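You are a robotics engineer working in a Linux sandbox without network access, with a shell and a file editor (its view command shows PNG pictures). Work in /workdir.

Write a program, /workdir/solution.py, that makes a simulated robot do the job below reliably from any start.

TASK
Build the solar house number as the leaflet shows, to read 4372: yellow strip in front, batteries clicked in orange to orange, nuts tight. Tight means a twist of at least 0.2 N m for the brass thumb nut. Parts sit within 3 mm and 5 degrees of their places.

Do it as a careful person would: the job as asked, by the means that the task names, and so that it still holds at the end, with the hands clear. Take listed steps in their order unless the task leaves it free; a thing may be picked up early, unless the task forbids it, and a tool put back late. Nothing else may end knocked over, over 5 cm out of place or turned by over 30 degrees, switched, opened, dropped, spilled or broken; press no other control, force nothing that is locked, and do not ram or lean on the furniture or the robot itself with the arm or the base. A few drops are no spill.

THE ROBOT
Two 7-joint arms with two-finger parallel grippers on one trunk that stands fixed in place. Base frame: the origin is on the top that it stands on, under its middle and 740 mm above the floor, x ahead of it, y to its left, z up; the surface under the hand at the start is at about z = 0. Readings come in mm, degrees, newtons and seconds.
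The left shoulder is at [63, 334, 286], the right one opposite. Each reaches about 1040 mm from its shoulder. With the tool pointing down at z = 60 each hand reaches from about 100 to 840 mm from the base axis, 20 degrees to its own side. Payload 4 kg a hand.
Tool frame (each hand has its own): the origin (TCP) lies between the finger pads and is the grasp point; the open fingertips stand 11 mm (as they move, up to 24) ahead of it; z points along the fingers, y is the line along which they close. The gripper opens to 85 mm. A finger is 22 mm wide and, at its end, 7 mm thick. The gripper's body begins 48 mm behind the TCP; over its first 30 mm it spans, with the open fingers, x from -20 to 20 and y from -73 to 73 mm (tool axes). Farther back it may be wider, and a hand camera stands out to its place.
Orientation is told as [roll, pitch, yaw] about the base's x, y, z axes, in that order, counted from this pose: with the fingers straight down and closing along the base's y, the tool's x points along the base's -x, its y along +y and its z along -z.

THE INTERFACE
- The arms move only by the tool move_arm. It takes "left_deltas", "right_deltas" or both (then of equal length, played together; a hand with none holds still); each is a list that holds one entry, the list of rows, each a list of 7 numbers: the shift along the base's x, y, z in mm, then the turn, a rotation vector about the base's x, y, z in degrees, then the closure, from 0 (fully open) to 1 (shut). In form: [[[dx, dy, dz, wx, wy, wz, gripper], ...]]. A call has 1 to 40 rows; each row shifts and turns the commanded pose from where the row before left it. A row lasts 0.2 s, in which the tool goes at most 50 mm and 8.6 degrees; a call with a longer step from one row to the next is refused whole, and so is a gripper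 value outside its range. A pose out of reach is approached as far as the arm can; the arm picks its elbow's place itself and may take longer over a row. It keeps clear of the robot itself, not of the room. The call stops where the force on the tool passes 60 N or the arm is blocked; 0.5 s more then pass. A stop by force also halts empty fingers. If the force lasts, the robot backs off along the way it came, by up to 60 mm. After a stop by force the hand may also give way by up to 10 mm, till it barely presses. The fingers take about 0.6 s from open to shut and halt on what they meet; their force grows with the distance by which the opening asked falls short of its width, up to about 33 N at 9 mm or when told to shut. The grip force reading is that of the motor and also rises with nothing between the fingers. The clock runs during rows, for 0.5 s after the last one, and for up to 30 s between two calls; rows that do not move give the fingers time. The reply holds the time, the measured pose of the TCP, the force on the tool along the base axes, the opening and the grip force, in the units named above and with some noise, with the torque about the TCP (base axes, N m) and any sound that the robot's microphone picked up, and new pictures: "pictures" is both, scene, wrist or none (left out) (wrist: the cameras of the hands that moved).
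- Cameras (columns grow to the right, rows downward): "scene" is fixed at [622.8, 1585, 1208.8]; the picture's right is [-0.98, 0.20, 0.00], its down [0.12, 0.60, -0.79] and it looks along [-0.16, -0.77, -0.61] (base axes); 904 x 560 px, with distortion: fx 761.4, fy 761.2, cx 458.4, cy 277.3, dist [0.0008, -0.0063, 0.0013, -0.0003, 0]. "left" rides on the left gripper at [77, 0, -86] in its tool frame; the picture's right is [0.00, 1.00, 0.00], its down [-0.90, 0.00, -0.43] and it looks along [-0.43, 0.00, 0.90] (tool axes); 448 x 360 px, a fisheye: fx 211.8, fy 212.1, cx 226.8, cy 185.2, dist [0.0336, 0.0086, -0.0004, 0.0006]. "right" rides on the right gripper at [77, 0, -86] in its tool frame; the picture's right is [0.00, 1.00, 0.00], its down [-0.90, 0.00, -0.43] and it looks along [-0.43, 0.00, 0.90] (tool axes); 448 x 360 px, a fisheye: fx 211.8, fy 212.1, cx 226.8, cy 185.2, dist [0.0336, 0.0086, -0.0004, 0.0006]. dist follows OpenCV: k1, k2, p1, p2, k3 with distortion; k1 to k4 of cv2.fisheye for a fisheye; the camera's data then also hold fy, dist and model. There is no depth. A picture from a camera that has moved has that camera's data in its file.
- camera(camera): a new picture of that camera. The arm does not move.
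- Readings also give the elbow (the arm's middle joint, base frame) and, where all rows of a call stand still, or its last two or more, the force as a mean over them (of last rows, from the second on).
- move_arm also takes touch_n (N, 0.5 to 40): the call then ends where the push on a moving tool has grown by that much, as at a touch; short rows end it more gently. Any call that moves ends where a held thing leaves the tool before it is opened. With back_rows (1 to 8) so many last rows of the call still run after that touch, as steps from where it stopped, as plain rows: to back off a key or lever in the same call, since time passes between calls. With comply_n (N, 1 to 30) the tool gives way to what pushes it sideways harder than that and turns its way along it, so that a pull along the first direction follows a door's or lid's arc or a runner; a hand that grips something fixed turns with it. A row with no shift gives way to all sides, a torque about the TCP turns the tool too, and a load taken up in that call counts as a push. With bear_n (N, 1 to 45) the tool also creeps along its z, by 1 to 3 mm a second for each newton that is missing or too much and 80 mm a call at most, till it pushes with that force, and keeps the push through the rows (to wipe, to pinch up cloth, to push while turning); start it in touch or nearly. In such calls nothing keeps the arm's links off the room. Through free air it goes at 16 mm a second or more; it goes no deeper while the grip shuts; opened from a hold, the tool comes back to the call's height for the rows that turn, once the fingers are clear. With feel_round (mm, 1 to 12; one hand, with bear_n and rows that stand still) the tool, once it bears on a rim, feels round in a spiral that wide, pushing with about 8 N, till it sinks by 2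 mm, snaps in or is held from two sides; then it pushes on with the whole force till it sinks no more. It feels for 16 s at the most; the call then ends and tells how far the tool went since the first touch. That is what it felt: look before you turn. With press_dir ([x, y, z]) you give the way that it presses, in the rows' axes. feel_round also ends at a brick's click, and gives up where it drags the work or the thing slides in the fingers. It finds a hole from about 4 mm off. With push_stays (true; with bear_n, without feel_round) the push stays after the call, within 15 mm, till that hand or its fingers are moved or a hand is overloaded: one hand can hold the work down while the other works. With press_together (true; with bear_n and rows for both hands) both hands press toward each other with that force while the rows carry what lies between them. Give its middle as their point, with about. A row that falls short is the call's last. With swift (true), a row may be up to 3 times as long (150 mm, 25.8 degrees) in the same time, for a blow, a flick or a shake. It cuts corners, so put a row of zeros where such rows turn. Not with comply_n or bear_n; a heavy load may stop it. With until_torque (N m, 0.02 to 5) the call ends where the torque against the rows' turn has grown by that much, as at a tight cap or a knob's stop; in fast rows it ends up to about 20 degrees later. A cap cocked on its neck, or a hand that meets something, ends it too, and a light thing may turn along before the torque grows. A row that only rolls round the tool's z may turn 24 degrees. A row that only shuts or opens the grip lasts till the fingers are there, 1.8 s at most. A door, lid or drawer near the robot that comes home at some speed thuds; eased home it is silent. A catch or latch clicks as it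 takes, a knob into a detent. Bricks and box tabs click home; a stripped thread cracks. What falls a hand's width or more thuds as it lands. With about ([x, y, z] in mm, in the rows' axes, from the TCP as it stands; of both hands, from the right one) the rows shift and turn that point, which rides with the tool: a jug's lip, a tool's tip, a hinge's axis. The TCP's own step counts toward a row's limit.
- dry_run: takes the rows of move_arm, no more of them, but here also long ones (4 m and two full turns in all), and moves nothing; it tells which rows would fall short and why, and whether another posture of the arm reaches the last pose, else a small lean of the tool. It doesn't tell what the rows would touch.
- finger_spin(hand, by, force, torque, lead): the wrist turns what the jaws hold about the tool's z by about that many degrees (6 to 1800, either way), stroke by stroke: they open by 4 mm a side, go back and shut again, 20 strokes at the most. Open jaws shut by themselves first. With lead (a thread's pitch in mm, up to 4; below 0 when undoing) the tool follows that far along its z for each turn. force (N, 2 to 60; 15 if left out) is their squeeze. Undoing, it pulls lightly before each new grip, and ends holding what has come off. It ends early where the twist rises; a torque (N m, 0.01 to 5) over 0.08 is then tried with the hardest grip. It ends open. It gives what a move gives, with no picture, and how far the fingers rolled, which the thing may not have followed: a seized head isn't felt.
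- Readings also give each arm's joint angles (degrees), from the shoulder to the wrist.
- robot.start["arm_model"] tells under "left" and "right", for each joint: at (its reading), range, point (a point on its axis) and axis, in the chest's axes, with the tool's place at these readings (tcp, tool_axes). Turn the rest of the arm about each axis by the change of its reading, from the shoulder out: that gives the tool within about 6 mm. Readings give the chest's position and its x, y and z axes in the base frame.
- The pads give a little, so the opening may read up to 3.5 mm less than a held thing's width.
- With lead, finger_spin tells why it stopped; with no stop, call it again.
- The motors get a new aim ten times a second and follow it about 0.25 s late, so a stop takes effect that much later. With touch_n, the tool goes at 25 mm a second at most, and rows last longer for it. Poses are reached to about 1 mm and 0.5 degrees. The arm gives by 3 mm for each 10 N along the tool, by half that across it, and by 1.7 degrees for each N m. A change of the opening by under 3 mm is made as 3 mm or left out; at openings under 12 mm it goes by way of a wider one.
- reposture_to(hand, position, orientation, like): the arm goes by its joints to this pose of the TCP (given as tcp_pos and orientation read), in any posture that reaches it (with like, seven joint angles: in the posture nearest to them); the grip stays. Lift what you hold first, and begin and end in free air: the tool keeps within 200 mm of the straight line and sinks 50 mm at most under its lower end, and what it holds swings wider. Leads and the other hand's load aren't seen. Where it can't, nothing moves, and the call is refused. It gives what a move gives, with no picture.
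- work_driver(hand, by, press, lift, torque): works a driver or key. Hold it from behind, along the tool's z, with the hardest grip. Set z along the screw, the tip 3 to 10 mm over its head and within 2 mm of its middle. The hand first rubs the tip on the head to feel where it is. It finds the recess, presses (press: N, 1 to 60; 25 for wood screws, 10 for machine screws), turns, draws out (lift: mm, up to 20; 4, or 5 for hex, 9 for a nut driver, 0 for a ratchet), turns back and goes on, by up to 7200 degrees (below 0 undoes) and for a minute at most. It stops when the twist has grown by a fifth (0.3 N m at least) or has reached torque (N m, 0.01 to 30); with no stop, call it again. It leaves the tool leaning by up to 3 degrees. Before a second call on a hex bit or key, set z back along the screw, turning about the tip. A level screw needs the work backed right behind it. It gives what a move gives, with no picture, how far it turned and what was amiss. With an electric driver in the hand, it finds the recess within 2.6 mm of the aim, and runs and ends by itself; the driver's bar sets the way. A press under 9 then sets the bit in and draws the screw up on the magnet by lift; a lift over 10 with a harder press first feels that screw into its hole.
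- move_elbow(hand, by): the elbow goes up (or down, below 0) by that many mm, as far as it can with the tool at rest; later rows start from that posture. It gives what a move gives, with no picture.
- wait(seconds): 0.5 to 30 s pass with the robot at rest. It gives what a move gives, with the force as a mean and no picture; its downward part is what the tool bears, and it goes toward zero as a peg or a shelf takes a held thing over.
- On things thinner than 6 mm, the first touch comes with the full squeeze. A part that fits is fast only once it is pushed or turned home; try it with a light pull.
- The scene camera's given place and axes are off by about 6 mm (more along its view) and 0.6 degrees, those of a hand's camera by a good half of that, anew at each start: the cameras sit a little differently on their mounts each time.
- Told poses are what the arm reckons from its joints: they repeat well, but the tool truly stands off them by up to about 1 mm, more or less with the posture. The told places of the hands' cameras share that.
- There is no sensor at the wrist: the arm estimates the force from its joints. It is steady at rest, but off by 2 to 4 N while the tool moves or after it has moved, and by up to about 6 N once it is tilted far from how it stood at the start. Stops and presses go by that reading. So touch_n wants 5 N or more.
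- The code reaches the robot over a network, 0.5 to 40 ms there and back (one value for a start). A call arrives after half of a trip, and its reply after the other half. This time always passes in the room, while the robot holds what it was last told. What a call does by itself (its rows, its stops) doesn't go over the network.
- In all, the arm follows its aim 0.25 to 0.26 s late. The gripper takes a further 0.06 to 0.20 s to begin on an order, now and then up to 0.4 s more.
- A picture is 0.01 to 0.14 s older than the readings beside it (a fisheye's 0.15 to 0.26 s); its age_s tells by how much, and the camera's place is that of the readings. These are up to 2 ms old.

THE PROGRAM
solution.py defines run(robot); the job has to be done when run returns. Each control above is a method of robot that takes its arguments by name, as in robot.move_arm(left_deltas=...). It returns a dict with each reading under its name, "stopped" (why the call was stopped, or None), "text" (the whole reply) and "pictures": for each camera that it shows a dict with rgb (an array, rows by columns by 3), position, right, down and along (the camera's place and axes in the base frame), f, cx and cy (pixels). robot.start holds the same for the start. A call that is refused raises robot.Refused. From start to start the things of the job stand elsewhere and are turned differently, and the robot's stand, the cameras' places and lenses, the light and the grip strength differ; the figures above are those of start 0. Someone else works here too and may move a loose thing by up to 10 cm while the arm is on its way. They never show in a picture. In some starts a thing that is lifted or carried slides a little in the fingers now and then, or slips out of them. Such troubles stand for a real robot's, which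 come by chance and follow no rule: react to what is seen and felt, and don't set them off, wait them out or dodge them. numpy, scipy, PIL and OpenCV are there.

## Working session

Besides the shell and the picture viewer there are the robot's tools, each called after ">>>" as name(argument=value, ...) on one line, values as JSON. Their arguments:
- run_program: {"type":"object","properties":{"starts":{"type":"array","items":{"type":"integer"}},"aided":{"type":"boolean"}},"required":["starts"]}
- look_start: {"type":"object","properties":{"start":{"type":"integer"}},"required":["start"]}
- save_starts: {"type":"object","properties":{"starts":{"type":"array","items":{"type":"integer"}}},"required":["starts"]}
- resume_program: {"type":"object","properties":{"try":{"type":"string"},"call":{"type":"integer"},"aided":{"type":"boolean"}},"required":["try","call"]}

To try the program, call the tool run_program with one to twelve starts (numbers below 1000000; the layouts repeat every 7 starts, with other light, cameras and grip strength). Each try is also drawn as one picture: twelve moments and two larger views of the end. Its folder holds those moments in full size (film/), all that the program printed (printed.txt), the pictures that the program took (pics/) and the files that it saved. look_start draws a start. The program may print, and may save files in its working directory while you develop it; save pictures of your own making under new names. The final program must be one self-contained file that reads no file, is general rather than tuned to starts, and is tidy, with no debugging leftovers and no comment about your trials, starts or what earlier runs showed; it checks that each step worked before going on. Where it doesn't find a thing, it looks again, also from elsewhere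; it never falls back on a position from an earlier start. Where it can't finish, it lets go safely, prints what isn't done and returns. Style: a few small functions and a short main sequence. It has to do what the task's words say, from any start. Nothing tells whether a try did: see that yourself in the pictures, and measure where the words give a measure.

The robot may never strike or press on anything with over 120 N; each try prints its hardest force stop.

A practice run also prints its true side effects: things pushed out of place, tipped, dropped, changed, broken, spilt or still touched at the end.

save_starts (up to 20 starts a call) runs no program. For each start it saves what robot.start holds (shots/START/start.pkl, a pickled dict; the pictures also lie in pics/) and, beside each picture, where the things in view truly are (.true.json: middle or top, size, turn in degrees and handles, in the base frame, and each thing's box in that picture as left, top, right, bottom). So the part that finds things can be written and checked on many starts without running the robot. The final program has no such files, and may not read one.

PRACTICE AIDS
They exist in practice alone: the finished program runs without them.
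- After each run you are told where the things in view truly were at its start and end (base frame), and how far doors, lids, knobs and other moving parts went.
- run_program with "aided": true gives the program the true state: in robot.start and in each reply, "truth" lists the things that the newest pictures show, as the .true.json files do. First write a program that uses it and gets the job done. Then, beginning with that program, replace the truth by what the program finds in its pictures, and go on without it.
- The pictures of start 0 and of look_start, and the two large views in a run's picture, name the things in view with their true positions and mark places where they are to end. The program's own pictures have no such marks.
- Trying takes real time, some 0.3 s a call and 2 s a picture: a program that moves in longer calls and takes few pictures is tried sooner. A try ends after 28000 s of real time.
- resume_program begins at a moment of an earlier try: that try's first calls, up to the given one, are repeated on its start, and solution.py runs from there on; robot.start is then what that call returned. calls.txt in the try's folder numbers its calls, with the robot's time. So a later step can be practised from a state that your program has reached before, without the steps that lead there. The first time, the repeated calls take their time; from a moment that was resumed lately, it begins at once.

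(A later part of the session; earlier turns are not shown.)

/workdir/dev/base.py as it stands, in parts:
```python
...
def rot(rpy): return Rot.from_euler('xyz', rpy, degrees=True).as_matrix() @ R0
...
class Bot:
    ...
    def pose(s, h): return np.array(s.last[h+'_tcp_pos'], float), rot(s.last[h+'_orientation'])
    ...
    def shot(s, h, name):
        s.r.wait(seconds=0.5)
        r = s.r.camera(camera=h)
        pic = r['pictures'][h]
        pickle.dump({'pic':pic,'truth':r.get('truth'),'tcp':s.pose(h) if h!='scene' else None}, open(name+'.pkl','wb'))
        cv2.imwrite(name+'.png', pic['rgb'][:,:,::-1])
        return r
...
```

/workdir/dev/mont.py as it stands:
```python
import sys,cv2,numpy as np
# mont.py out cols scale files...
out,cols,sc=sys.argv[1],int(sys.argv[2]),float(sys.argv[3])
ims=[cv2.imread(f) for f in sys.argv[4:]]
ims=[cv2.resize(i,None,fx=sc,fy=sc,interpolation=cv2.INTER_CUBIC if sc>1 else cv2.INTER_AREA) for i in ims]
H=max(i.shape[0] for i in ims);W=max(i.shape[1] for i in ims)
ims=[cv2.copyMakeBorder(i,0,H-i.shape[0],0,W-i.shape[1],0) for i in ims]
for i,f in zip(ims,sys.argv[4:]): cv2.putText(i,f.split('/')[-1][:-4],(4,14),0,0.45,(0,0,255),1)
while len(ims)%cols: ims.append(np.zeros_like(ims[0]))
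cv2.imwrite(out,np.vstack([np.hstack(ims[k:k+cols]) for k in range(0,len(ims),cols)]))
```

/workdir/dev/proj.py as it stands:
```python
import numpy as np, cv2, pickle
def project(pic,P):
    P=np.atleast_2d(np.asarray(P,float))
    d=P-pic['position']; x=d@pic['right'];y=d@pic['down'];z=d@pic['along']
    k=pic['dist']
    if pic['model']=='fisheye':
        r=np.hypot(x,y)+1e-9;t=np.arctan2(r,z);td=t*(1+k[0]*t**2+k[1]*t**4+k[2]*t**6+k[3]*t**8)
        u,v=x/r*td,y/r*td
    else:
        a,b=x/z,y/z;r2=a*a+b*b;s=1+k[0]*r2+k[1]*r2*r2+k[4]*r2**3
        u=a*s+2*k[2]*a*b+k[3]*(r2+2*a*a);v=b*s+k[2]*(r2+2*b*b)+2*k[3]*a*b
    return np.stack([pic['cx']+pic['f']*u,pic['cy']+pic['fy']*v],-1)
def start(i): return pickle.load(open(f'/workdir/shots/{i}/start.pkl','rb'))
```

>>> run_program(starts=[0,4,9,11], aided=true)

```text
start 0: the program crashed; ended at 11 s after 8 calls; force stops 0; side effects: none; picture: runs/005_start0/film.png
truly, at the start (base frame, mm): house number frame middle [395.0, 189.0, 65.0], turned -132.0 degrees; number four tile middle [659.0, 382.0, 53.0], turned -119.0 degrees; number three tile middle [545.0, 403.0, 53.0], turned -119.0 degrees; number seven tile middle [699.0, 452.0, 53.0], turned -119.0 degrees; number two tile middle [622.0, 539.0, 53.0], turned -119.0 degrees; lamp rail middle [260.0, 303.0, 11.0], turned -137.0 degrees; solar panel hood middle [186.0, -129.0, 12.0], turned -129.0 degrees; solar light battery middle [166.0, 15.0, 13.0], turned -55.0 degrees; solar light battery middle [132.0, -10.0, 13.0], turned 125.0 degrees; solar light battery middle [97.0, -34.0, 13.0], turned -55.0 degrees; brass thumb nut middle [50.0, 100.0, 8.0], turned -116.0 degrees; brass thumb nut middle [33.0, -153.0, 8.0], turned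 -134.0 degrees; leaflet middle [581.0, 19.0, 133.0], turned -134.0 degrees; number five tile middle [583.0, 471.0, 53.0], turned -119.0 degrees; cell rest middle [132.0, -10.0, 4.0], turned -145.0 degrees; grooved tile rack middle [632.0, 444.0, 11.0], turned -119.0 degrees
truly, at the end (base frame, mm): house number frame middle [395.0, 189.0, 65.0], turned -132.0 degrees; number four tile middle [659.0, 382.0, 53.0], turned -119.0 degrees; number three tile middle [545.0, 403.0, 53.0], turned -119.0 degrees; number seven tile middle [699.0, 452.0, 53.0], turned -119.0 degrees; number two tile middle [622.0, 539.0, 53.0], turned -119.0 degrees; lamp rail middle [260.0, 303.0, 11.0], turned -137.0 degrees; solar panel hood middle [186.0, -129.0, 12.0], turned -129.0 degrees; solar light battery middle [166.0, 15.0, 13.0], turned -55.0 degrees; solar light battery middle [132.0, -10.0, 13.0], turned 125.0 degrees; solar light battery middle [97.0, -34.0, 13.0], turned -55.0 degrees; brass thumb nut middle [50.0, 100.0, 8.0], turned -116.0 degrees; brass thumb nut middle [33.0, -153.0, 8.0], turned -134.0 degrees; leaflet middle [581.0, 19.0, 133.0], turned -134.0 degrees; cell rest middle [132.0, -10.0, 4.0], turned -145.0 degrees; number five tile middle [583.0, 471.0, 53.0], turned -119.0 degrees
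begin 9917.968110084534
wait real 14.6 sim 5.6 [35.0, 22.5, 74.8, 84.8, -21.7, 89.0, -140.9] [450.7, 436.1, 355.4] [0.0, 0.0, 0.0]
cam real 2.1 sim 0.0 [35.0, 22.5, 74.8, 84.8, -21.7, 89.0, -140.9] [450.7, 436.1, 355.4] [0.0, 0.0, 0.0]
cam real 1.1 sim 0.0 [35.0, 22.5, 74.8, 84.8, -21.7, 89.0, -140.9] [450.7, 436.1, 355.4] [0.0, 0.0, 0.0]
cam scene real 1.4 sim 0.0 [35.0, 22.5, 74.8, 84.8, -21.7, 89.0, -140.9] [450.7, 436.1, 355.4] [0.0, 0.0, 0.0]
go real 3.1 sim 1.3 [67.4, 1.4, 83.4, 93.0, -1.4, 86.8, -163.9] [380.7, 399.6, 379.4] [0.0, -0.1, -0.1]
go real 5.2 sim 2.2 [50.5, 39.9, 119.9, 92.9, -35.5, 106.3, -175.1] [379.0, 400.2, 380.4] [-0.1, 0.0, 60.2]
short left [300 600 380] [ 27.7 -74.5  -1.2] time_s: 10.8
left_tcp_pos: [327.7, 525.5, 378.8]
left_orientation: [-0.1, 0.1, 97.1]
left_ft_force: [0.5, -0.2, 0.6]
left_ft_torque: [0.01, 0.08, 0.03]
left_grip_width: 85.2
left_grasp_force: 0.0
left_joint angles: [16.9, 50.9, 128.8, 92.3, -43.0, 117.5, -175.4]
left_elbow: [380.0, 250.0, 548.1]
lef
go real 4.0 sim 1.7 [16.9, 50.9, 128.8, 92.3, -43.0, 117.5, -175.4] [327.7, 525.5, 378.8] [-0.1, 0.1, 97.1]
Traceback (most recent call last):
  File "solution.py", line 61, in run
    tm('rep small',lambda:robot.reposture_to(hand='left',position=[300,580,380],orientation=[0,0,120],like=q))
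    ~~^^^^^^^^^^^^^^^^^^^^^^^^^^^^^^^^^^^^^^^^^^^^^^^^^^^^^^^^^^^^^^^^^^^^^^^^^^^^^^^^^^^^^^^^^^^^^^^^^^^^^^^^
  File "solution.py", line 50, in tm
    t=time.time(); s=b.last['time_s']; r=f()
                                         ~^^
  File "solution.py", line 61, in <lambda>
    tm('rep small',lambda:robot.reposture_to(hand='left',position=[300,580,380],orientation=[0,0,120],like=q))
                          ~~~~~~~~~~~~~~~~~~^^^^^^^^^^^^^^^^^^^^^^^^^^^^^^^^^^^^^^^^^^^^^^^^^^^^^^^^^^^^^^^^^
Refused: it found no way there; nothing moved

start 4: the program ran to its end; ended at 48 s after 18 calls; force stops 0; side effects: none; picture: runs/005_start4/film.png
truly, at the start (base frame, mm): house number frame middle [258.0, -32.0, 65.0], turned -83.0 degrees; number four tile middle [340.0, 306.0, 53.0], turned -64.0 degrees; number three tile middle [258.0, 224.0, 53.0], turned -64.0 degrees; number seven tile middle [304.0, 378.0, 53.0], turned -64.0 degrees; number two tile middle [189.0, 363.0, 53.0], turned -64.0 degrees; lamp rail middle [122.0, -38.0, 11.0], turned -102.0 degrees; solar panel hood middle [363.0, -407.0, 12.0], turned -113.0 degrees; solar light battery middle [185.0, -269.0, 13.0], turned -12.0 degrees; solar light battery middle [176.0, -310.0, 13.0], turned 168.0 degrees; solar light battery middle [168.0, -351.0, 13.0], turned -12.0 degrees; brass thumb nut middle [109.0, -456.0, 8.0], turned -107.0 degrees; brass thumb nut middle [208.0, -479.0, 8.0], turned -67.0 degrees; leaflet middle [526.0, -11.0, 133.0], turned -95.0 degrees; number five tile middle [224.0, 293.0, 53.0], turned -64.0 degrees; cell rest middle [176.0, -310.0, 4.0], turned -102.0 degrees; grooved tile rack middle [273.0, 318.0, 11.0], turned -64.0 degrees
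truly, at the end (base frame, mm): house number frame middle [258.0, -32.0, 65.0], turned -83.0 degrees; number four tile middle [340.0, 306.0, 53.0], turned -64.0 degrees; number three tile middle [258.0, 224.0, 53.0], turned -64.0 degrees; number seven tile middle [304.0, 378.0, 53.0], turned -64.0 degrees; number two tile middle [189.0, 363.0, 53.0], turned -64.0 degrees; lamp rail middle [122.0, -38.0, 11.0], turned -102.0 degrees; solar panel hood middle [363.0, -407.0, 12.0], turned -113.0 degrees; solar light battery middle [185.0, -269.0, 13.0], turned -12.0 degrees; solar light battery middle [176.0, -310.0, 13.0], turned 168.0 degrees; solar light battery middle [168.0, -351.0, 13.0], turned -12.0 degrees; brass thumb nut middle [109.0, -456.0, 8.0], turned -107.0 degrees; brass thumb nut middle [208.0, -479.0, 8.0], turned -67.0 degrees; number five tile middle [224.0, 293.0, 53.0], turned -64.0 degrees; grooved tile rack middle [273.0, 318.0, 11.0], turned -64.0 degrees; cell rest middle [176.0, -310.0, 4.0], turned -102.0 degrees; leaflet middle [526.0, -11.0, 133.0], turned -95.0 degrees
begin 9917.553351402283
wait real 12.6 sim 5.6 [25.3, 21.9, -26.3, 89.4, 10.0, 71.0, 126.8] [375.2, 27.0, 266.6] [0.0, 0.0, 0.0]
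cam real 2.0 sim 0.0 [25.3, 21.9, -26.3, 89.4, 10.0, 71.0, 126.8] [375.2, 27.0, 266.6] [0.0, 0.0, 0.0]
cam real 1.1 sim 0.0 [25.3, 21.9, -26.3, 89.4, 10.0, 71.0, 126.8] [375.2, 27.0, 266.6] [0.0, 0.0, 0.0]
cam scene real 1.8 sim 0.0 [25.3, 21.9, -26.3, 89.4, 10.0, 71.0, 126.8] [375.2, 27.0, 266.6] [0.0, 0.0, 0.0]
go real 15.3 sim 5.0 [-80.3, 15.1, -85.0, 89.7, 14.8, 88.9, 175.2] [379.5, 399.8, 380.4] [-0.3, -0.1, 0.0]
go real 5.0 sim 2.1 [-73.5, 9.0, -70.4, 89.5, 8.5, 87.7, 122.7] [380.3, 399.4, 380.0] [0.3, 0.1, 60.2]
go real 7.4 sim 2.9 [-90.6, 11.5, -52.4, 84.9, 9.2, 88.0, 98.7] [301.1, 599.7, 380.2] [-0.1, -0.1, 119.8]
rep small real 3.6 sim 1.6 [-91.4, 8.6, -52.6, 87.3, 7.0, 87.4, 99.0] [300.0, 580.0, 379.9] [-0.1, -0.1, 119.8]
rep mid real 6.2 sim 3.3 [-68.8, 9.9, -79.3, 90.5, 9.7, 88.0, 49.3] [380.0, 330.6, 380.6] [0.2, -0.2, 119.9]
rep roll real 13.8 sim 6.2 [-5.1, 0.9, -5.1, 92.2, 0.2, 86.9, -60.0] [379.8, 330.2, 380.3] [-0.1, 0.1, -120.0]
go real 2.9 sim 0.9 [-5.2, 3.2, -5.0, 104.8, 0.0, 72.1, -59.8] [380.7, 330.3, 299.3] [0.0, -0.2, -120.0]
go real 3.7 sim 1.5 [14.0, 0.8, -23.3, 107.3, 0.7, 71.9, -97.6] [299.2, 149.4, 299.7] [0.1, 0.3, -119.9]
go real 5.7 sim 2.9 [-15.3, -1.3, 19.7, 109.2, 0.5, 72.1, -25.2] [300.1, 498.8, 300.1] [-0.1, 0.0, -120.0]
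go real 7.4 sim 2.9 [-16.6, -1.2, 18.7, 109.2, 0.3, 71.9, -84.5] [300.7, 500.0, 299.7] [0.1, -0.1, -60.3]
go real 5.7 sim 2.2 [-17.7, -1.3, 17.4, 109.2, 0.7, 71.8, -145.6] [300.0, 500.5, 300.3] [0.3, 0.0, 0.5]
go real 15.6 sim 6.7 [-138.4, -18.1, -80.3, 107.3, -18.6, 76.5, -161.7] [300.5, 499.6, 299.0] [-0.2, 0.0, 44.8]
go real 7.7 sim 3.4 [-143.8, -2.9, -102.2, 107.0, -3.0, 72.5, -77.4] [299.5, 499.9, 301.1] [-0.1, -0.1, -60.2]
elb real 1.9 sim 0.8 [-143.8, -2.9, -102.2, 107.0, -3.0, 72.6, -77.4] [299.5, 499.9, 301.1] [-0.1, 0.0, -60.1]
end 36.998650550842285

start 9: the program ran to its end; ended at 39 s after 18 calls; force stops 0; side effects: none; picture: runs/005_start9/film.png
truly, at the start (base frame, mm): house number frame middle [250.0, 48.0, 65.0], turned -72.0 degrees; number four tile middle [337.0, 372.0, 53.0], turned -91.0 degrees; number three tile middle [226.0, 336.0, 53.0], turned -91.0 degrees; number seven tile middle [338.0, 452.0, 53.0], turned -91.0 degrees; number two tile middle [228.0, 492.0, 53.0], turned -91.0 degrees; lamp rail middle [108.0, 58.0, 11.0], turned -92.0 degrees; solar panel hood middle [278.0, -310.0, 12.0], turned -87.0 degrees; solar light battery middle [0.0, -156.0, 13.0], turned 19.0 degrees; solar light battery middle [14.0, -196.0, 13.0], turned -161.0 degrees; solar light battery middle [28.0, -235.0, 13.0], turned 19.0 degrees; brass thumb nut middle [124.0, -264.0, 8.0], turned -116.0 degrees; brass thumb nut middle [6.0, -393.0, 8.0], turned -109.0 degrees; leaflet middle [531.0, 50.0, 133.0], turned -88.0 degrees; wall plug box middle [560.0, -500.0, 20.0], turned -83.0 degrees; number five tile middle [227.0, 414.0, 53.0], turned -91.0 degrees; grooved tile rack middle [283.0, 413.0, 11.0], turned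 -91.0 degrees
truly, at the end (base frame, mm): house number frame middle [250.0, 48.0, 65.0], turned -72.0 degrees; number four tile middle [337.0, 372.0, 53.0], turned -91.0 degrees; number three tile middle [226.0, 336.0, 53.0], turned -91.0 degrees; number seven tile middle [338.0, 452.0, 53.0], turned -91.0 degrees; number two tile middle [228.0, 492.0, 53.0], turned -91.0 degrees; lamp rail middle [108.0, 58.0, 11.0], turned -92.0 degrees; solar panel hood middle [278.0, -310.0, 12.0], turned -87.0 degrees; solar light battery middle [0.0, -156.0, 13.0], turned 19.0 degrees; solar light battery middle [14.0, -196.0, 13.0], turned -161.0 degrees; solar light battery middle [28.0, -235.0, 13.0], turned 19.0 degrees; brass thumb nut middle [124.0, -264.0, 8.0], turned -116.0 degrees; brass thumb nut middle [6.0, -393.0, 8.0], turned -109.0 degrees; number five tile middle [227.0, 414.0, 53.0], turned -91.0 degrees; grooved tile rack middle [283.0, 413.0, 11.0], turned -91.0 degrees; leaflet middle [531.0, 50.0, 133.0], turned -88.0 degrees; wall plug box middle [560.0, -500.0, 20.0], turned -83.0 degrees
begin 9916.777990341187
wait real 13.6 sim 5.6 [-4.3, 19.1, -36.9, 96.8, 12.2, 68.2, 144.3] [427.0, 171.1, 259.3] [0.0, 0.0, 0.1]
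cam real 2.6 sim 0.0 [-4.3, 19.1, -36.9, 96.8, 12.2, 68.2, 144.3] [427.0, 171.1, 259.3] [0.0, 0.0, 0.1]
cam real 1.1 sim 0.0 [-4.3, 19.1, -36.9, 96.8, 12.2, 68.2, 144.3] [427.0, 171.1, 259.3] [0.0, 0.0, 0.1]
cam scene real 1.6 sim 0.0 [-4.3, 19.1, -36.9, 96.8, 12.2, 68.2, 144.3] [427.0, 171.1, 259.3] [0.0, 0.0, 0.1]
go real 5.9 sim 2.6 [-80.0, 14.8, -84.4, 89.6, 14.6, 88.8, 175.5] [380.4, 400.2, 380.6] [-0.2, -0.1, 0.1]
go real 4.3 sim 2.1 [-73.6, 9.0, -70.5, 89.7, 8.6, 87.6, 122.8] [380.3, 399.6, 379.4] [0.3, 0.0, 60.0]
go real 6.3 sim 2.3 [-90.8, 11.4, -51.8, 85.0, 8.6, 87.9, 99.2] [299.6, 600.5, 379.4] [0.0, 0.3, 120.0]
rep small real 3.3 sim 0.9 [-91.0, 8.6, -52.1, 87.3, 6.7, 87.4, 99.1] [300.1, 579.9, 379.7] [-0.1, 0.1, 119.9]
rep mid real 7.8 sim 3.2 [-69.2, 9.5, -79.2, 90.7, 9.3, 87.6, 49.7] [379.6, 329.8, 379.8] [0.1, 0.0, 120.0]
rep roll real 13.1 sim 6.2 [1.2, 0.9, 1.4, 92.3, 0.1, 87.0, -59.8] [379.9, 330.2, 379.9] [-0.1, 0.0, -120.1]
go real 2.8 sim 0.9 [1.1, 3.0, 1.2, 104.9, 0.0, 72.3, -59.8] [380.2, 329.5, 300.2] [-0.2, 0.0, -120.1]
go real 4.7 sim 2.3 [19.3, 0.4, -17.1, 107.6, 0.1, 71.7, -96.5] [300.5, 150.7, 300.0] [0.3, -0.1, -119.9]
go real 6.7 sim 2.8 [-9.8, -1.7, 25.2, 109.5, 0.7, 71.9, -25.2] [299.6, 499.6, 300.2] [0.1, 0.1, -120.0]
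go real 6.4 sim 2.9 [-11.6, -1.5, 23.7, 109.3, 0.5, 72.1, -85.0] [299.2, 499.7, 300.1] [-0.1, -0.2, -59.8]
go real 4.2 sim 2.1 [-13.2, -1.3, 22.2, 109.1, 0.3, 72.2, -144.6] [300.0, 499.9, 300.3] [-0.2, 0.0, -0.1]
go real 3.6 sim 1.6 [-13.6, -1.0, 21.4, 109.1, 0.6, 72.2, -175.5] [300.2, 500.1, 299.4] [0.2, 0.3, 30.3]
go real 7.3 sim 2.9 [-12.8, -1.3, 22.4, 109.0, 0.4, 72.3, -84.9] [300.4, 499.8, 300.7] [-0.2, -0.1, -60.1]
elb real 1.7 sim 0.8 [-12.8, -1.3, 22.4, 109.0, 0.5, 72.3, -85.0] [300.4, 499.9, 300.7] [-0.1, -0.1, -59.9]
end 13.667303562164307

start 11: the program ran to its end; ended at 44 s after 18 calls; force stops 0; side effects: none; picture: runs/005_start11/film.png
truly, at the start (base frame, mm): house number frame middle [258.0, -32.0, 65.0], turned -83.0 degrees; number four tile middle [340.0, 306.0, 53.0], turned -64.0 degrees; number three tile middle [258.0, 224.0, 53.0], turned -64.0 degrees; number seven tile middle [304.0, 378.0, 53.0], turned -64.0 degrees; number two tile middle [189.0, 363.0, 53.0], turned -64.0 degrees; lamp rail middle [122.0, -38.0, 11.0], turned -102.0 degrees; solar panel hood middle [363.0, -407.0, 12.0], turned -113.0 degrees; solar light battery middle [185.0, -269.0, 13.0], turned -12.0 degrees; solar light battery middle [176.0, -310.0, 13.0], turned 168.0 degrees; solar light battery middle [168.0, -351.0, 13.0], turned -12.0 degrees; brass thumb nut middle [109.0, -456.0, 8.0], turned -107.0 degrees; brass thumb nut middle [208.0, -479.0, 8.0], turned -67.0 degrees; leaflet middle [526.0, -11.0, 133.0], turned -95.0 degrees; wall plug box middle [610.0, -600.0, 20.0], turned -83.0 degrees; cell rest middle [176.0, -310.0, 4.0], turned -102.0 degrees
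truly, at the end (base frame, mm): house number frame middle [258.0, -32.0, 65.0], turned -83.0 degrees; number four tile middle [340.0, 306.0, 53.0], turned -64.0 degrees; number three tile middle [258.0, 224.0, 53.0], turned -64.0 degrees; number seven tile middle [304.0, 378.0, 53.0], turned -64.0 degrees; number two tile middle [189.0, 363.0, 53.0], turned -64.0 degrees; lamp rail middle [122.0, -38.0, 11.0], turned -102.0 degrees; solar panel hood middle [363.0, -407.0, 12.0], turned -113.0 degrees; solar light battery middle [185.0, -269.0, 13.0], turned -12.0 degrees; solar light battery middle [176.0, -310.0, 13.0], turned 168.0 degrees; solar light battery middle [168.0, -351.0, 13.0], turned -12.0 degrees; brass thumb nut middle [109.0, -456.0, 8.0], turned -107.0 degrees; brass thumb nut middle [208.0, -479.0, 8.0], turned -67.0 degrees; number five tile middle [224.0, 293.0, 53.0], turned -64.0 degrees; grooved tile rack middle [273.0, 318.0, 11.0], turned -64.0 degrees; wall plug box middle [610.0, -600.0, 20.0], turned -83.0 degrees; leaflet middle [526.0, -11.0, 133.0], turned -95.0 degrees
begin 9917.511667728424
wait real 13.9 sim 5.6 [23.3, 37.9, -17.6, 56.1, 10.7, 87.4, 142.1] [542.1, 35.5, 296.1] [0.0, 0.0, 0.0]
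cam real 2.0 sim 0.0 [23.3, 37.9, -17.6, 56.1, 10.7, 87.4, 142.1] [542.1, 35.5, 296.1] [0.0, 0.0, 0.0]
cam real 1.2 sim 0.0 [23.3, 37.9, -17.6, 56.1, 10.7, 87.4, 142.1] [542.1, 35.5, 296.1] [0.0, 0.0, 0.0]
cam scene real 1.4 sim 0.0 [23.3, 37.9, -17.6, 56.1, 10.7, 87.4, 142.1] [542.1, 35.5, 296.1] [0.0, 0.0, 0.0]
go real 8.1 sim 3.7 [-80.1, 14.8, -84.5, 89.6, 14.6, 88.9, 175.5] [379.9, 399.9, 380.6] [-0.1, -0.1, 0.0]
go real 5.1 sim 2.1 [-73.9, 8.8, -70.4, 89.7, 8.3, 87.5, 123.2] [379.9, 400.7, 379.1] [0.2, 0.1, 60.2]
go real 6.8 sim 2.2 [-90.8, 11.4, -52.1, 84.9, 8.7, 88.0, 98.9] [300.2, 599.6, 380.2] [-0.1, 0.2, 120.1]
rep small real 1.8 sim 0.9 [-91.2, 8.6, -52.4, 87.3, 6.8, 87.3, 98.9] [300.2, 579.8, 379.6] [-0.1, 0.0, 120.0]
rep mid real 9.9 sim 3.2 [-69.5, 9.2, -79.4, 90.8, 9.3, 87.5, 49.7] [380.1, 329.8, 380.4] [-0.2, -0.2, 120.1]
rep roll real 13.4 sim 6.2 [-10.8, 1.1, -10.8, 92.1, 0.2, 86.7, -60.0] [380.3, 330.0, 379.8] [0.1, 0.0, -120.0]
go real 2.9 sim 0.9 [-10.5, 3.2, -10.8, 104.8, 0.6, 72.0, -60.5] [380.1, 329.9, 299.8] [0.0, 0.0, -120.0]
go real 3.9 sim 1.5 [8.8, 0.9, -28.5, 107.2, 0.8, 72.0, -97.6] [299.0, 149.6, 299.8] [0.1, 0.3, -120.0]
go real 5.7 sim 2.8 [-20.2, -0.8, 14.8, 108.8, 0.4, 72.4, -25.0] [300.4, 499.1, 300.0] [-0.3, -0.3, -120.1]
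go real 5.5 sim 2.1 [-20.9, -1.2, 14.4, 109.0, 0.3, 71.9, -84.8] [300.8, 500.3, 300.4] [0.2, 0.0, -60.0]
go real 5.6 sim 3.0 [-21.9, -1.2, 13.8, 109.1, 0.3, 71.9, -144.5] [299.1, 501.3, 300.2] [0.1, -0.1, 0.1]
go real 14.2 sim 6.0 [-139.2, -18.6, -80.8, 107.0, -18.7, 77.0, -161.7] [300.6, 499.8, 299.2] [0.1, 0.3, 45.0]
go real 6.9 sim 3.4 [-145.1, -3.2, -103.0, 106.7, -3.5, 72.9, -76.6] [300.2, 500.1, 301.7] [-0.2, -0.3, -60.2]
elb real 1.4 sim 0.8 [-145.0, -3.1, -102.9, 106.7, -3.5, 72.9, -76.8] [300.3, 500.1, 301.9] [-0.2, -0.4, -60.1]
end 27.290943145751953
```

```bash
cd /workdir; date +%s | awk '{print $1%10000}'; grep -h -E "begin|end" runs/00[5-8]*/printed.txt
```

```text
51
begin 9917.968110084534
begin 9917.511667728424
end 27.290943145751953
begin 9917.553351402283
end 36.998650550842285
begin 9916.777990341187
end 13.667303562164307
```

```bash
cd /workdir; cat > dev/crop.py <<'EOF'
import sys,cv2,numpy as np
def crop(f,x,y,w,h,s,g=1.0):
    im=cv2.imread(f)[y:y+h,x:x+w]
    im=(255*(im/255.)**g).astype(np.uint8)
    return cv2.resize(im,None,fx=s,fy=s,interpolation=cv2.INTER_LANCZOS4)
EOF
python3 - <<'EOF'
import sys; sys.path.insert(0,'dev')
from crop import *
R='runs/003_start4/'
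a=[crop(R+'frame5.png',200,110,80,100,6,.5),crop(R+'frame6.png',190,110,80,100,6,.5),crop(R+'frame8.png',200,120,80,100,6,.5),crop(R+'frame9.png',190,120,80,100,6,.5)]
b=[crop(R+'rail2.png',20,75,160,100,6,.7),crop(R+'rail2.png',145,75,160,100,6,.7)]
cv2.imwrite('v/a.png',np.vstack([np.hstack(a),np.hstack(b)]))
EOF
```

```text
(no output)
```

View /workdir/v/a.png

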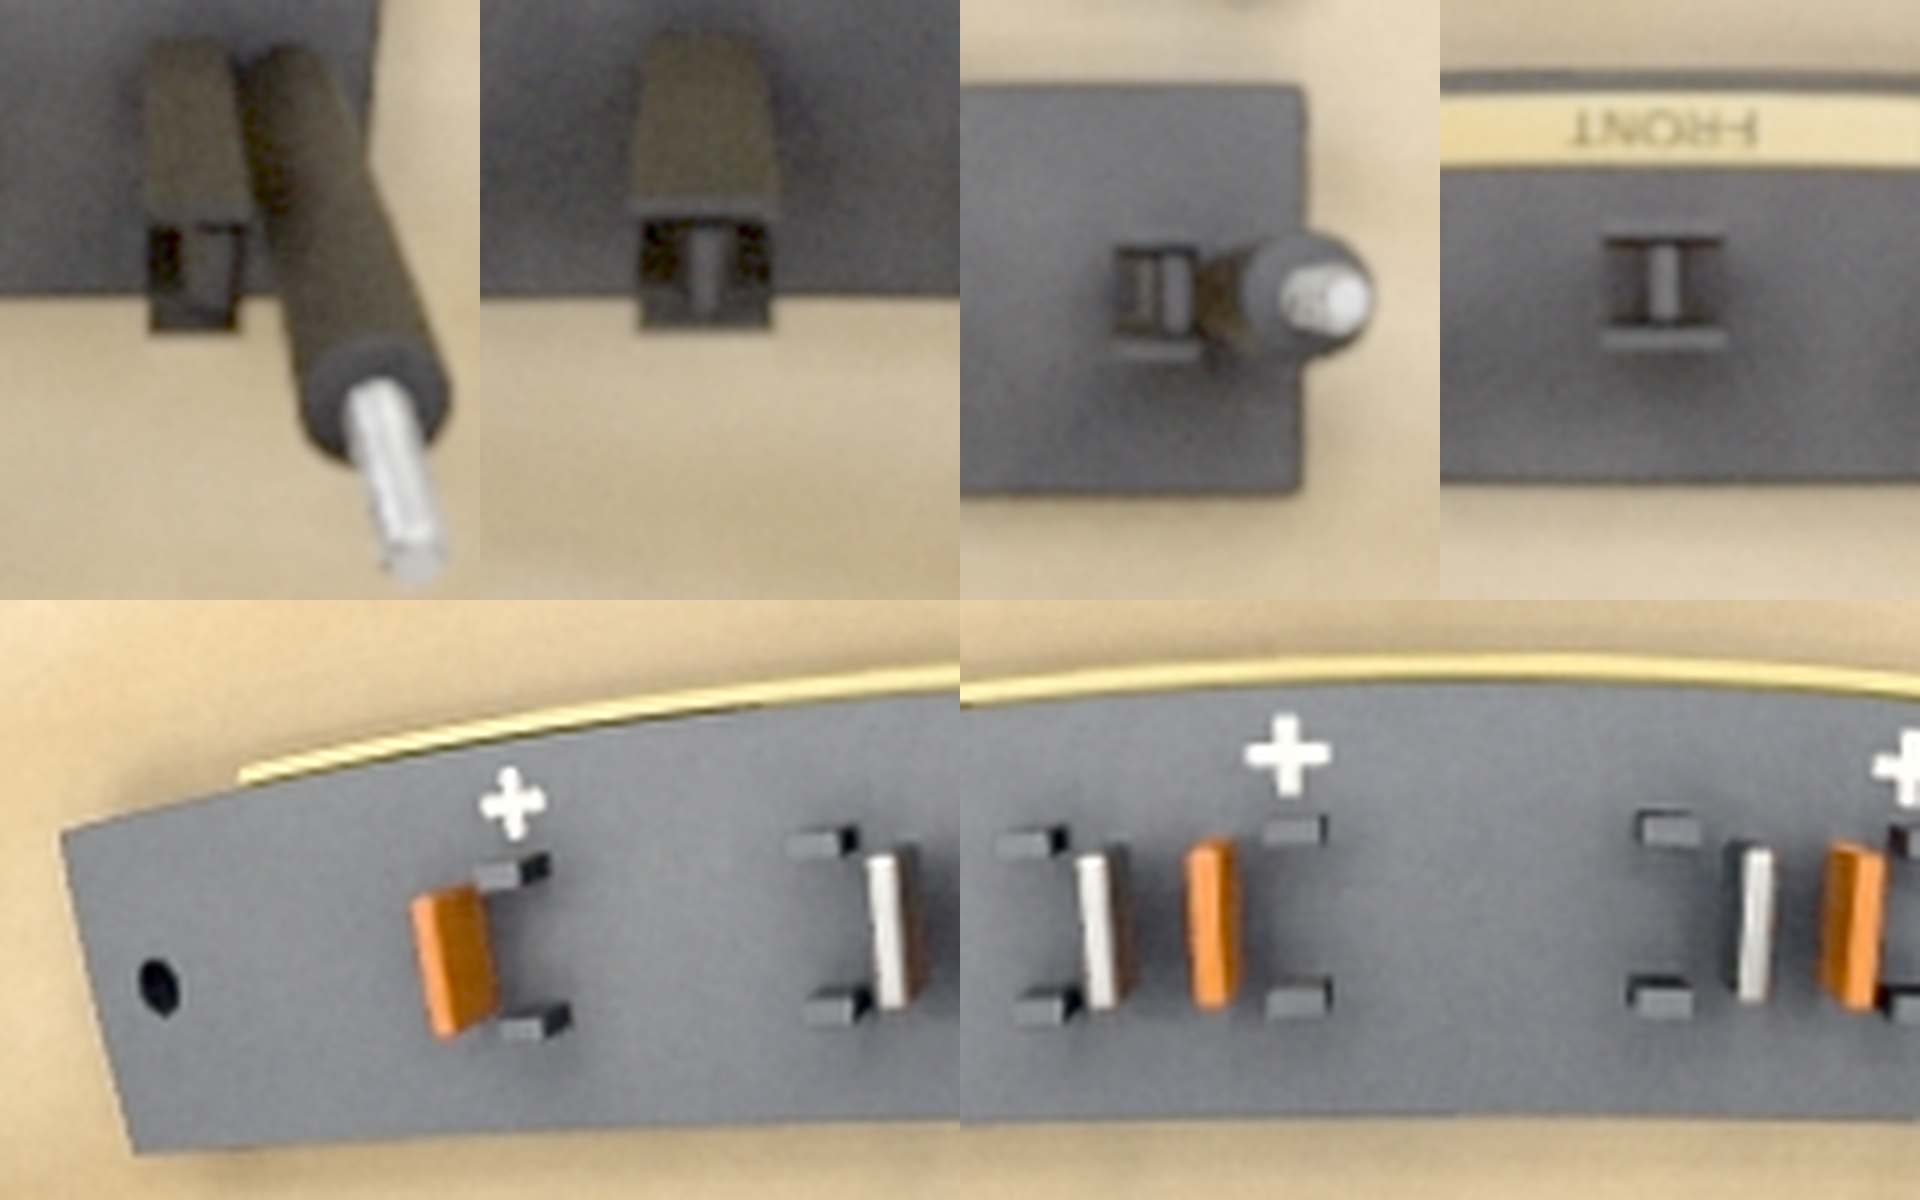

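```bash
cd /workdir; python3 - <<'EOF'
import sys; sys.path.insert(0,'dev')
from proj import *; from base import *
np.set_printoptions(precision=2,suppress=True,linewidth=160)
ims=[]
for i in range(0,20):
    d=start(i)
    for h in ('left','right'):
        p=d['pictures'][h];R=rot(d[h+'_orientation']);t=np.array(d[h+'_tcp_pos'])
        if i<8: print(i,h,R.T@(p['position']-t),R.T@p['along'],R.T@p['right'],p['f'],p['cx'],p['cy'],p['rgb'].shape,p['dist']*10)
        if i<16: ims.append(cv2.resize(p['rgb'][:,:,::-1],(224,180),interpolation=cv2.INTER_AREA))
cv2.imwrite('v/a.png',np.vstack([np.hstack(ims[k:k+8]) for k in range(0,32,8)]))
EOF
```

```text
0 left [ 77.    0.1 -86.2] [-0.43  0.    0.9 ] [ 0.  1. -0.] 211.8 226.8 185.2 (360, 448, 3) [ 0.34  0.09 -0.    0.01]
0 right [ 75.8   0.8 -86.1] [-0.43 -0.    0.9 ] [-0.  1.  0.] 211.8 226.8 185.2 (360, 448, 3) [ 0.34  0.09 -0.    0.01]
1 left [ 77.1   -0.37 -86.4 ] [-0.43 -0.    0.9 ] [-0.  1.  0.] 211.8 226.8 185.2 (360, 448, 3) [ 0.34  0.09 -0.    0.01]
1 right [ 76.85  -0.98 -86.04] [-0.43 -0.    0.9 ] [0. 1. 0.] 211.8 226.8 185.2 (360, 448, 3) [ 0.34  0.09 -0.    0.01]
2 left [ 76.7  -0.1 -86.6] [-0.43  0.    0.9 ] [ 0.  1. -0.] 211.8 226.8 185.2 (360, 448, 3) [ 0.34  0.09 -0.    0.01]
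2 right [ 76.3  -0.9 -85.9] [-0.43  0.    0.9 ] [ 0.  1. -0.] 211.8 226.8 185.2 (360, 448, 3) [ 0.34  0.09 -0.    0.01]
3 left [ 77.15   0.   -86.47] [-0.43 -0.    0.9 ] [0. 1. 0.] 211.8 226.8 185.2 (360, 448, 3) [ 0.34  0.09 -0.    0.01]
3 right [ 77.55  -0.14 -86.06] [-0.43  0.    0.9 ] [0. 1. 0.] 211.8 226.8 185.2 (360, 448, 3) [ 0.34  0.09 -0.    0.01]
4 left [ 76.6  -0.1 -86.6] [-0.43 -0.    0.9 ] [-0.  1.  0.] 211.8 226.8 185.2 (360, 448, 3) [ 0.34  0.09 -0.    0.01]
4 right [ 76.15   0.27 -85.73] [-0.43 -0.    0.9 ] [-0.  1.  0.] 211.8 226.8 185.2 (360, 448, 3) [ 0.34  0.09 -0.    0.01]
5 left [ 77.1  -0.1 -86.4] [-0.43  0.    0.9 ] [ 0.  1. -0.] 211.8 226.8 185.2 (360, 448, 3) [ 0.34  0.09 -0.    0.01]
5 right [ 77.5   -0.34 -86.  ] [-0.43  0.    0.9 ] [ 0.  1. -0.] 211.8 226.8 185.2 (360, 448, 3) [ 0.34  0.09 -0.    0.01]
6 left [ 76.9  -0.2 -86.3] [-0.43 -0.    0.9 ] [0. 1. 0.] 211.8 226.8 185.2 (360, 448, 3) [ 0.34  0.09 -0.    0.01]
6 right [ 76.4  -0.9 -84.9] [-0.43  0.    0.9 ] [0. 1. 0.] 211.8 226.8 185.2 (360, 448, 3) [ 0.34  0.09 -0.    0.01]
7 left [ 76.85   0.   -86.43] [-0.43  0.    0.9 ] [ 0.  1. -0.] 211.8 226.8 185.2 (360, 448, 3) [ 0.34  0.09 -0.    0.01]
7 right [ 76.8  -0.9 -85.4] [-0.43 -0.    0.9 ] [-0.  1.  0.] 211.8 226.8 185.2 (360, 448, 3) [ 0.34  0.09 -0.    0.01]
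```

View /workdir/v/a.png

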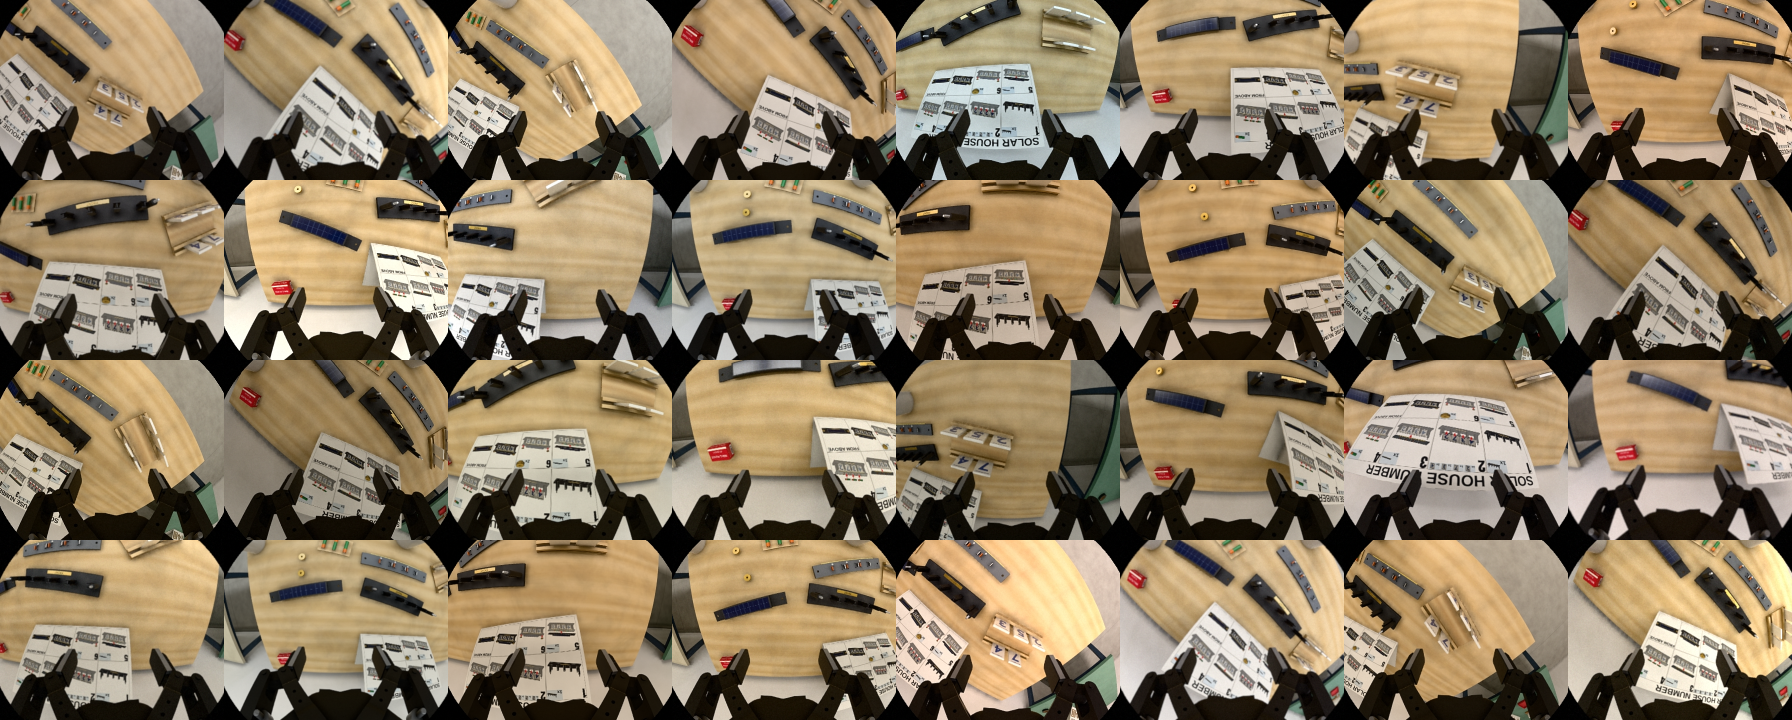

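```bash
cd /workdir; python3 - <<'EOF'
import sys,glob; sys.path.insert(0,'dev')
from proj import *; from base import *
np.set_printoptions(precision=2,suppress=True,linewidth=160)
for f in ['frame0','frame2','frame4','frame5','frame7','frame8','frame10','rack0','rack5','hood0','hood2','hood3','hood5','nut0','nut1','rest0','rail2']:
    d=pickle.load(open(f'runs/003_start4/{f}.pkl','rb'));p=d['pic'];t,R=d['tcp']
    C=np.c_[p['right'],p['down'],p['along']]
    print(f,R.T@(p['position']-t),Rot.from_matrix(R.T@C).as_euler('zyx',degrees=True))
EOF
cat > dev/e5.py <<'EOF'
def run(robot):
    b = Bot(robot); h='right'
    out=open('log.txt','w')
    def show(tag):
        r=b.last
        out.write(f"{tag} {r['time_s']} {r[h+'_tcp_pos']} {r[h+'_orientation']} {r[h+'_ft_force']} {r[h+'_grip_width']} {r[h+'_grasp_force']}")
        if r.get('pictures') and h in r['pictures']:
            p=r['pictures'][h];t,R=b.pose(h); out.write(f" cam {np.round(R.T@(p['position']-t),2)} {p['position']} {p['along']}")
        out.write('\n')
    def mv(rows,**k):
        b.last=robot.move_arm(right_deltas=[rows],**k); show('mv %d'%len(rows))
    def wait():
        b.last=robot.wait(seconds=0.5); show('wait')
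    show('start')
    mv([[0,-40,0,0,0,0,0]]*2,pictures='wrist'); wait(); wait()
    mv([[0,0,0,0,0,0,0]],pictures='wrist')
    mv([[0,40,0,0,0,0,0]]*2); mv([[0,0,0,0,0,0,0]]); wait()
    mv([[0,-40,0,0,0,0,0]]*2+[[0,0,0,0,0,0,0]],pictures='wrist'); wait()
    mv([[0,40,0,0,0,0,0]]*2+[[0,0,0,0,0,0,0]]*2,pictures='wrist'); wait()
    mv([[0,0,0,0,0,20,0]]*4+[[0,0,0,0,0,0,0]]*2,pictures='wrist'); wait()
    mv([[0,0,0,0,0,20,0]]*4+[[0,0,0,0,0,0,0]]*2,pictures='wrist'); wait()
    mv([[0.3,0,0,0,0,0,0]]); mv([[0.3,0,0,0,0,0,0]]); mv([[0.3,0,0,0,0,0,0]]); wait()
    for g in (0.2,0.4,0.5,0.6,0.7,0.8,0.9,1.0):
        mv([[0,0,0,0,0,0,g]]); b.shot(h,'g%d'%(g*10)); wait()
    mv([[0,0,0,0,0,0,0]]); b.shot(h,'g0')
EOF
cat dev/base.py dev/e5.py > solution.py
```

```text
frame0 [ 76.9    0.04 -86.23] [ 90.2  -25.42   0.03]
frame2 [ 76.85   0.47 -87.1 ] [ 90.21 -25.53   0.35]
frame4 [ 76.56  -0.13 -86.94] [ 90.1  -25.52   0.19]
frame5 [ 76.44  -0.06 -86.36] [ 90.14 -25.43   0.07]
frame7 [ 76.77   0.23 -86.04] [ 90.06 -25.53   0.14]
frame8 [ 76.82  -0.16 -86.49] [ 90.15 -25.44  -0.09]
frame10 [ 76.64  -0.08 -86.27] [ 90.19 -25.5    0.01]
rack0 [ 76.53  -0.32 -86.17] [ 90.09 -25.48   0.05]
rack5 [ 77.19  -0.34 -86.46] [ 90.2  -25.61  -0.11]
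hood0 [ 76.08   0.16 -86.03] [ 90.11 -25.63   0.04]
hood2 [ 76.15   0.79 -85.87] [ 90.16 -25.54   0.08]
hood3 [ 76.07   0.47 -86.16] [ 90.13 -25.57   0.08]
hood5 [ 76.56   0.72 -85.54] [ 90.09 -25.57   0.27]
nut0 [ 76.25   0.23 -85.63] [ 90.16 -25.52   0.08]
nut1 [ 76.12   0.25 -86.11] [ 90.22 -25.55   0.14]
rest0 [ 75.28   0.64 -86.18] [ 90.21 -25.51  -0.06]
rail2 [ 75.95  -0.   -85.67] [ 90.21 -25.49   0.  ]
```

>>> run_program(starts=[5], aided=true)

```text
start 5: the program ran to its end; ended at 48 s after 54 calls; force stops 0; side effects: none; picture: runs/006_start5/film.png
truly, at the start (base frame, mm): house number frame middle [340.0, 297.0, 65.0], turned -103.0 degrees; number four tile middle [224.0, 618.0, 53.0], turned -61.0 degrees; number three tile middle [147.0, 531.0, 53.0], turned -61.0 degrees; number seven tile middle [185.0, 687.0, 53.0], turned -61.0 degrees; number two tile middle [71.0, 667.0, 53.0], turned -61.0 degrees; lamp rail middle [200.0, 294.0, 11.0], turned -96.0 degrees; solar panel hood middle [314.0, -109.0, 12.0], turned -85.0 degrees; solar light battery middle [143.0, 68.0, 13.0], turned -15.0 degrees; solar light battery middle [132.0, 28.0, 13.0], turned 165.0 degrees; solar light battery middle [121.0, -13.0, 13.0], turned -15.0 degrees; brass thumb nut middle [174.0, -103.0, 8.0], turned -109.0 degrees; brass thumb nut middle [242.0, -108.0, 8.0], turned -98.0 degrees; grooved tile rack middle [157.0, 626.0, 11.0], turned -61.0 degrees; number five tile middle [109.0, 599.0, 53.0], turned -61.0 degrees; cell rest middle [132.0, 28.0, 4.0], turned -105.0 degrees; leaflet middle [622.0, 347.0, 133.0], turned -93.0 degrees
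truly, at the end (base frame, mm): house number frame middle [340.0, 297.0, 65.0], turned -103.0 degrees; number four tile middle [224.0, 618.0, 53.0], turned -61.0 degrees; number three tile middle [147.0, 531.0, 53.0], turned -61.0 degrees; number seven tile middle [185.0, 687.0, 53.0], turned -61.0 degrees; number two tile middle [71.0, 667.0, 53.0], turned -61.0 degrees; lamp rail middle [200.0, 294.0, 11.0], turned -96.0 degrees; solar panel hood middle [314.0, -109.0, 12.0], turned -85.0 degrees; solar light battery middle [143.0, 68.0, 13.0], turned -15.0 degrees; solar light battery middle [132.0, 28.0, 13.0], turned 165.0 degrees; solar light battery middle [121.0, -13.0, 13.0], turned -15.0 degrees; brass thumb nut middle [174.0, -103.0, 8.0], turned -109.0 degrees; brass thumb nut middle [242.0, -108.0, 8.0], turned -98.0 degrees; grooved tile rack middle [157.0, 626.0, 11.0], turned -61.0 degrees; number five tile middle [109.0, 599.0, 53.0], turned -61.0 degrees; cell rest middle [132.0, 28.0, 4.0], turned -105.0 degrees; leaflet middle [622.0, 347.0, 133.0], turned -93.0 degrees
```

```bash
cd /workdir; cat runs/006_start5/log.txt; R=runs/006_start5; python3 dev/mont.py v/a.png 4 1.1 $R/g0.png $R/g[2456789].png $R/g10.png
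```

```text
start 0.0 [374.9, 33.6, 310.2] [0.0, 0.0, -0.1] [-0.1, 0.1, -0.1] 85.1 0.1 cam [ 77.5   -0.34 -86.  ] [297.4  33.4 396.2] [ 4.304e-01  9.000e-04 -9.027e-01]
mv 2 1.0 [374.8, -47.0, 310.0] [0.2, 0.0, -0.1] [0.3, 0.3, -1.0] 85.1 0.0 cam [ 77.3   -0.54 -85.9 ] [297.5 -47.7 395.9] [ 0.4305  0.0043 -0.9026]
wait 2.0 [374.9, -46.4, 310.0] [0.0, 0.0, -0.1] [0.1, 1.2, -0.6] 85.1 0.1
wait 3.0 [374.9, -46.4, 310.1] [0.0, 0.0, -0.1] [0.1, 1.1, -0.7] 85.1 0.0
mv 1 3.8 [374.9, -46.4, 310.1] [0.0, 0.0, -0.1] [0.1, 1.2, -0.5] 85.1 0.1 cam [ 77.2   -0.43 -85.8 ] [297.7 -46.7 395.9] [ 0.4302  0.0011 -0.9027]
mv 2 5.5 [375.5, 33.3, 310.4] [0.0, 0.0, -0.1] [1.7, 1.2, -0.7] 85.1 0.0
mv 1 7.0 [374.7, 33.9, 310.5] [0.0, 0.0, 0.0] [2.4, 0.8, -0.1] 85.1 0.1
wait 8.0 [374.8, 33.8, 310.5] [0.0, 0.0, -0.1] [2.4, 0.9, 0.0] 85.1 0.2
mv 3 9.1 [374.5, -46.4, 310.3] [0.1, 0.0, -0.1] [1.9, 2.5, -2.1] 85.1 0.0 cam [ 77.5   -0.29 -85.9 ] [297.  -46.7 396.2] [ 0.4304  0.0023 -0.9026]
wait 10.2 [374.5, -46.3, 310.2] [0.0, 0.0, -0.1] [1.8, 2.6, -2.1] 85.1 0.1
mv 4 11.5 [374.6, 33.9, 309.8] [0.0, 0.0, 0.0] [-0.3, -0.4, -1.0] 85.1 0.0 cam [ 77.4  -0.3 -86. ] [297.2  33.6 395.8] [ 4.304e-01  7.000e-04 -9.027e-01]
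wait 12.5 [374.6, 33.7, 310.0] [0.0, 0.0, 0.0] [-0.4, -0.5, -1.1] 85.1 0.0
mv 6 14.9 [374.8, 33.1, 310.3] [0.0, 0.1, 79.9] [2.0, 1.9, -0.6] 85.1 0.1 cam [ 77.46   0.65 -85.96] [360.6 -42.9 396.4] [ 0.0758  0.4235 -0.9028]
wait 15.9 [374.8, 33.2, 310.5] [-0.1, 0.1, 79.9] [2.0, 1.9, -0.7] 85.1 0.1
mv 6 17.2 [373.8, 33.5, 309.1] [-0.2, -0.1, 96.3] [-0.2, 1.1, -0.3] 85.1 0.1 cam [ 77.19   0.89 -85.94] [381.1 -43.5 394.9] [-0.0445  0.431  -0.9012]
wait 18.2 [373.9, 33.5, 309.3] [-0.2, -0.1, 96.2] [-0.2, 1.0, -0.4] 85.1 0.1
mv 1 18.9 [373.9, 33.5, 309.3] [-0.2, -0.1, 96.2] [-0.1, 1.0, -0.4] 85.1 0.0
mv 1 19.7 [373.9, 33.5, 309.2] [-0.2, -0.1, 96.2] [-0.1, 1.0, -0.4] 85.1 0.2
mv 1 20.4 [374.5, 32.9, 309.1] [-0.2, -0.1, 96.2] [0.1, 1.3, 0.3] 85.1 0.2
wait 21.4 [374.5, 33.0, 309.1] [-0.2, -0.1, 96.2] [0.2, 1.3, 0.2] 85.1 0.2
mv 1 22.4 [374.5, 33.0, 309.1] [-0.2, -0.1, 96.2] [0.2, 1.2, 0.2] 68.4 0.0
wait 24.5 [374.4, 33.0, 309.1] [-0.2, -0.1, 96.2] [0.2, 1.3, 0.2] 68.4 0.0
mv 1 25.6 [374.4, 33.0, 309.0] [-0.2, -0.1, 96.2] [0.1, 1.3, 0.3] 51.1 0.0
wait 27.7 [374.4, 33.0, 309.0] [-0.2, -0.1, 96.2] [0.2, 1.3, 0.3] 51.1 0.0
mv 1 28.8 [374.4, 33.0, 309.0] [-0.2, -0.1, 96.2] [0.2, 1.3, 0.2] 42.5 0.1
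wait 30.9 [374.4, 33.0, 309.0] [-0.2, -0.1, 96.2] [0.3, 1.3, 0.1] 42.5 0.2
mv 1 31.9 [374.4, 33.0, 309.0] [-0.2, -0.1, 96.2] [0.3, 1.2, 0.2] 34.4 0.1
wait 34.0 [374.4, 32.9, 309.0] [-0.2, -0.1, 96.2] [0.1, 1.3, 0.2] 34.4 0.1
mv 1 34.9 [374.4, 32.9, 308.9] [-0.2, -0.1, 96.2] [0.2, 1.2, 0.3] 25.2 0.0
wait 37.0 [374.4, 33.0, 308.9] [-0.2, -0.1, 96.2] [0.2, 1.3, 0.2] 25.2 0.0
mv 1 37.9 [374.4, 32.9, 308.9] [-0.2, -0.1, 96.2] [0.2, 1.2, 0.2] 17.3 0.1
wait 40.0 [374.4, 32.9, 308.9] [-0.2, -0.1, 96.2] [0.2, 1.2, 0.2] 17.3 0.0
mv 1 41.0 [374.4, 32.9, 308.8] [-0.2, -0.1, 96.2] [0.1, 1.2, 0.2] 8.8 0.0
wait 43.0 [374.4, 32.9, 308.8] [-0.2, -0.1, 96.2] [0.1, 1.4, 0.2] 8.8 0.1
mv 1 44.0 [374.4, 32.8, 309.9] [-0.2, -0.1, 96.2] [0.0, 0.5, 0.3] 0.0 28.6
wait 46.1 [374.4, 32.8, 309.8] [-0.2, -0.1, 96.2] [0.0, 0.6, 0.3] 0.0 28.6
mv 1 47.4 [374.4, 32.8, 309.7] [-0.2, -0.1, 96.2] [-0.1, 0.5, 0.3] 85.1 0.0
```

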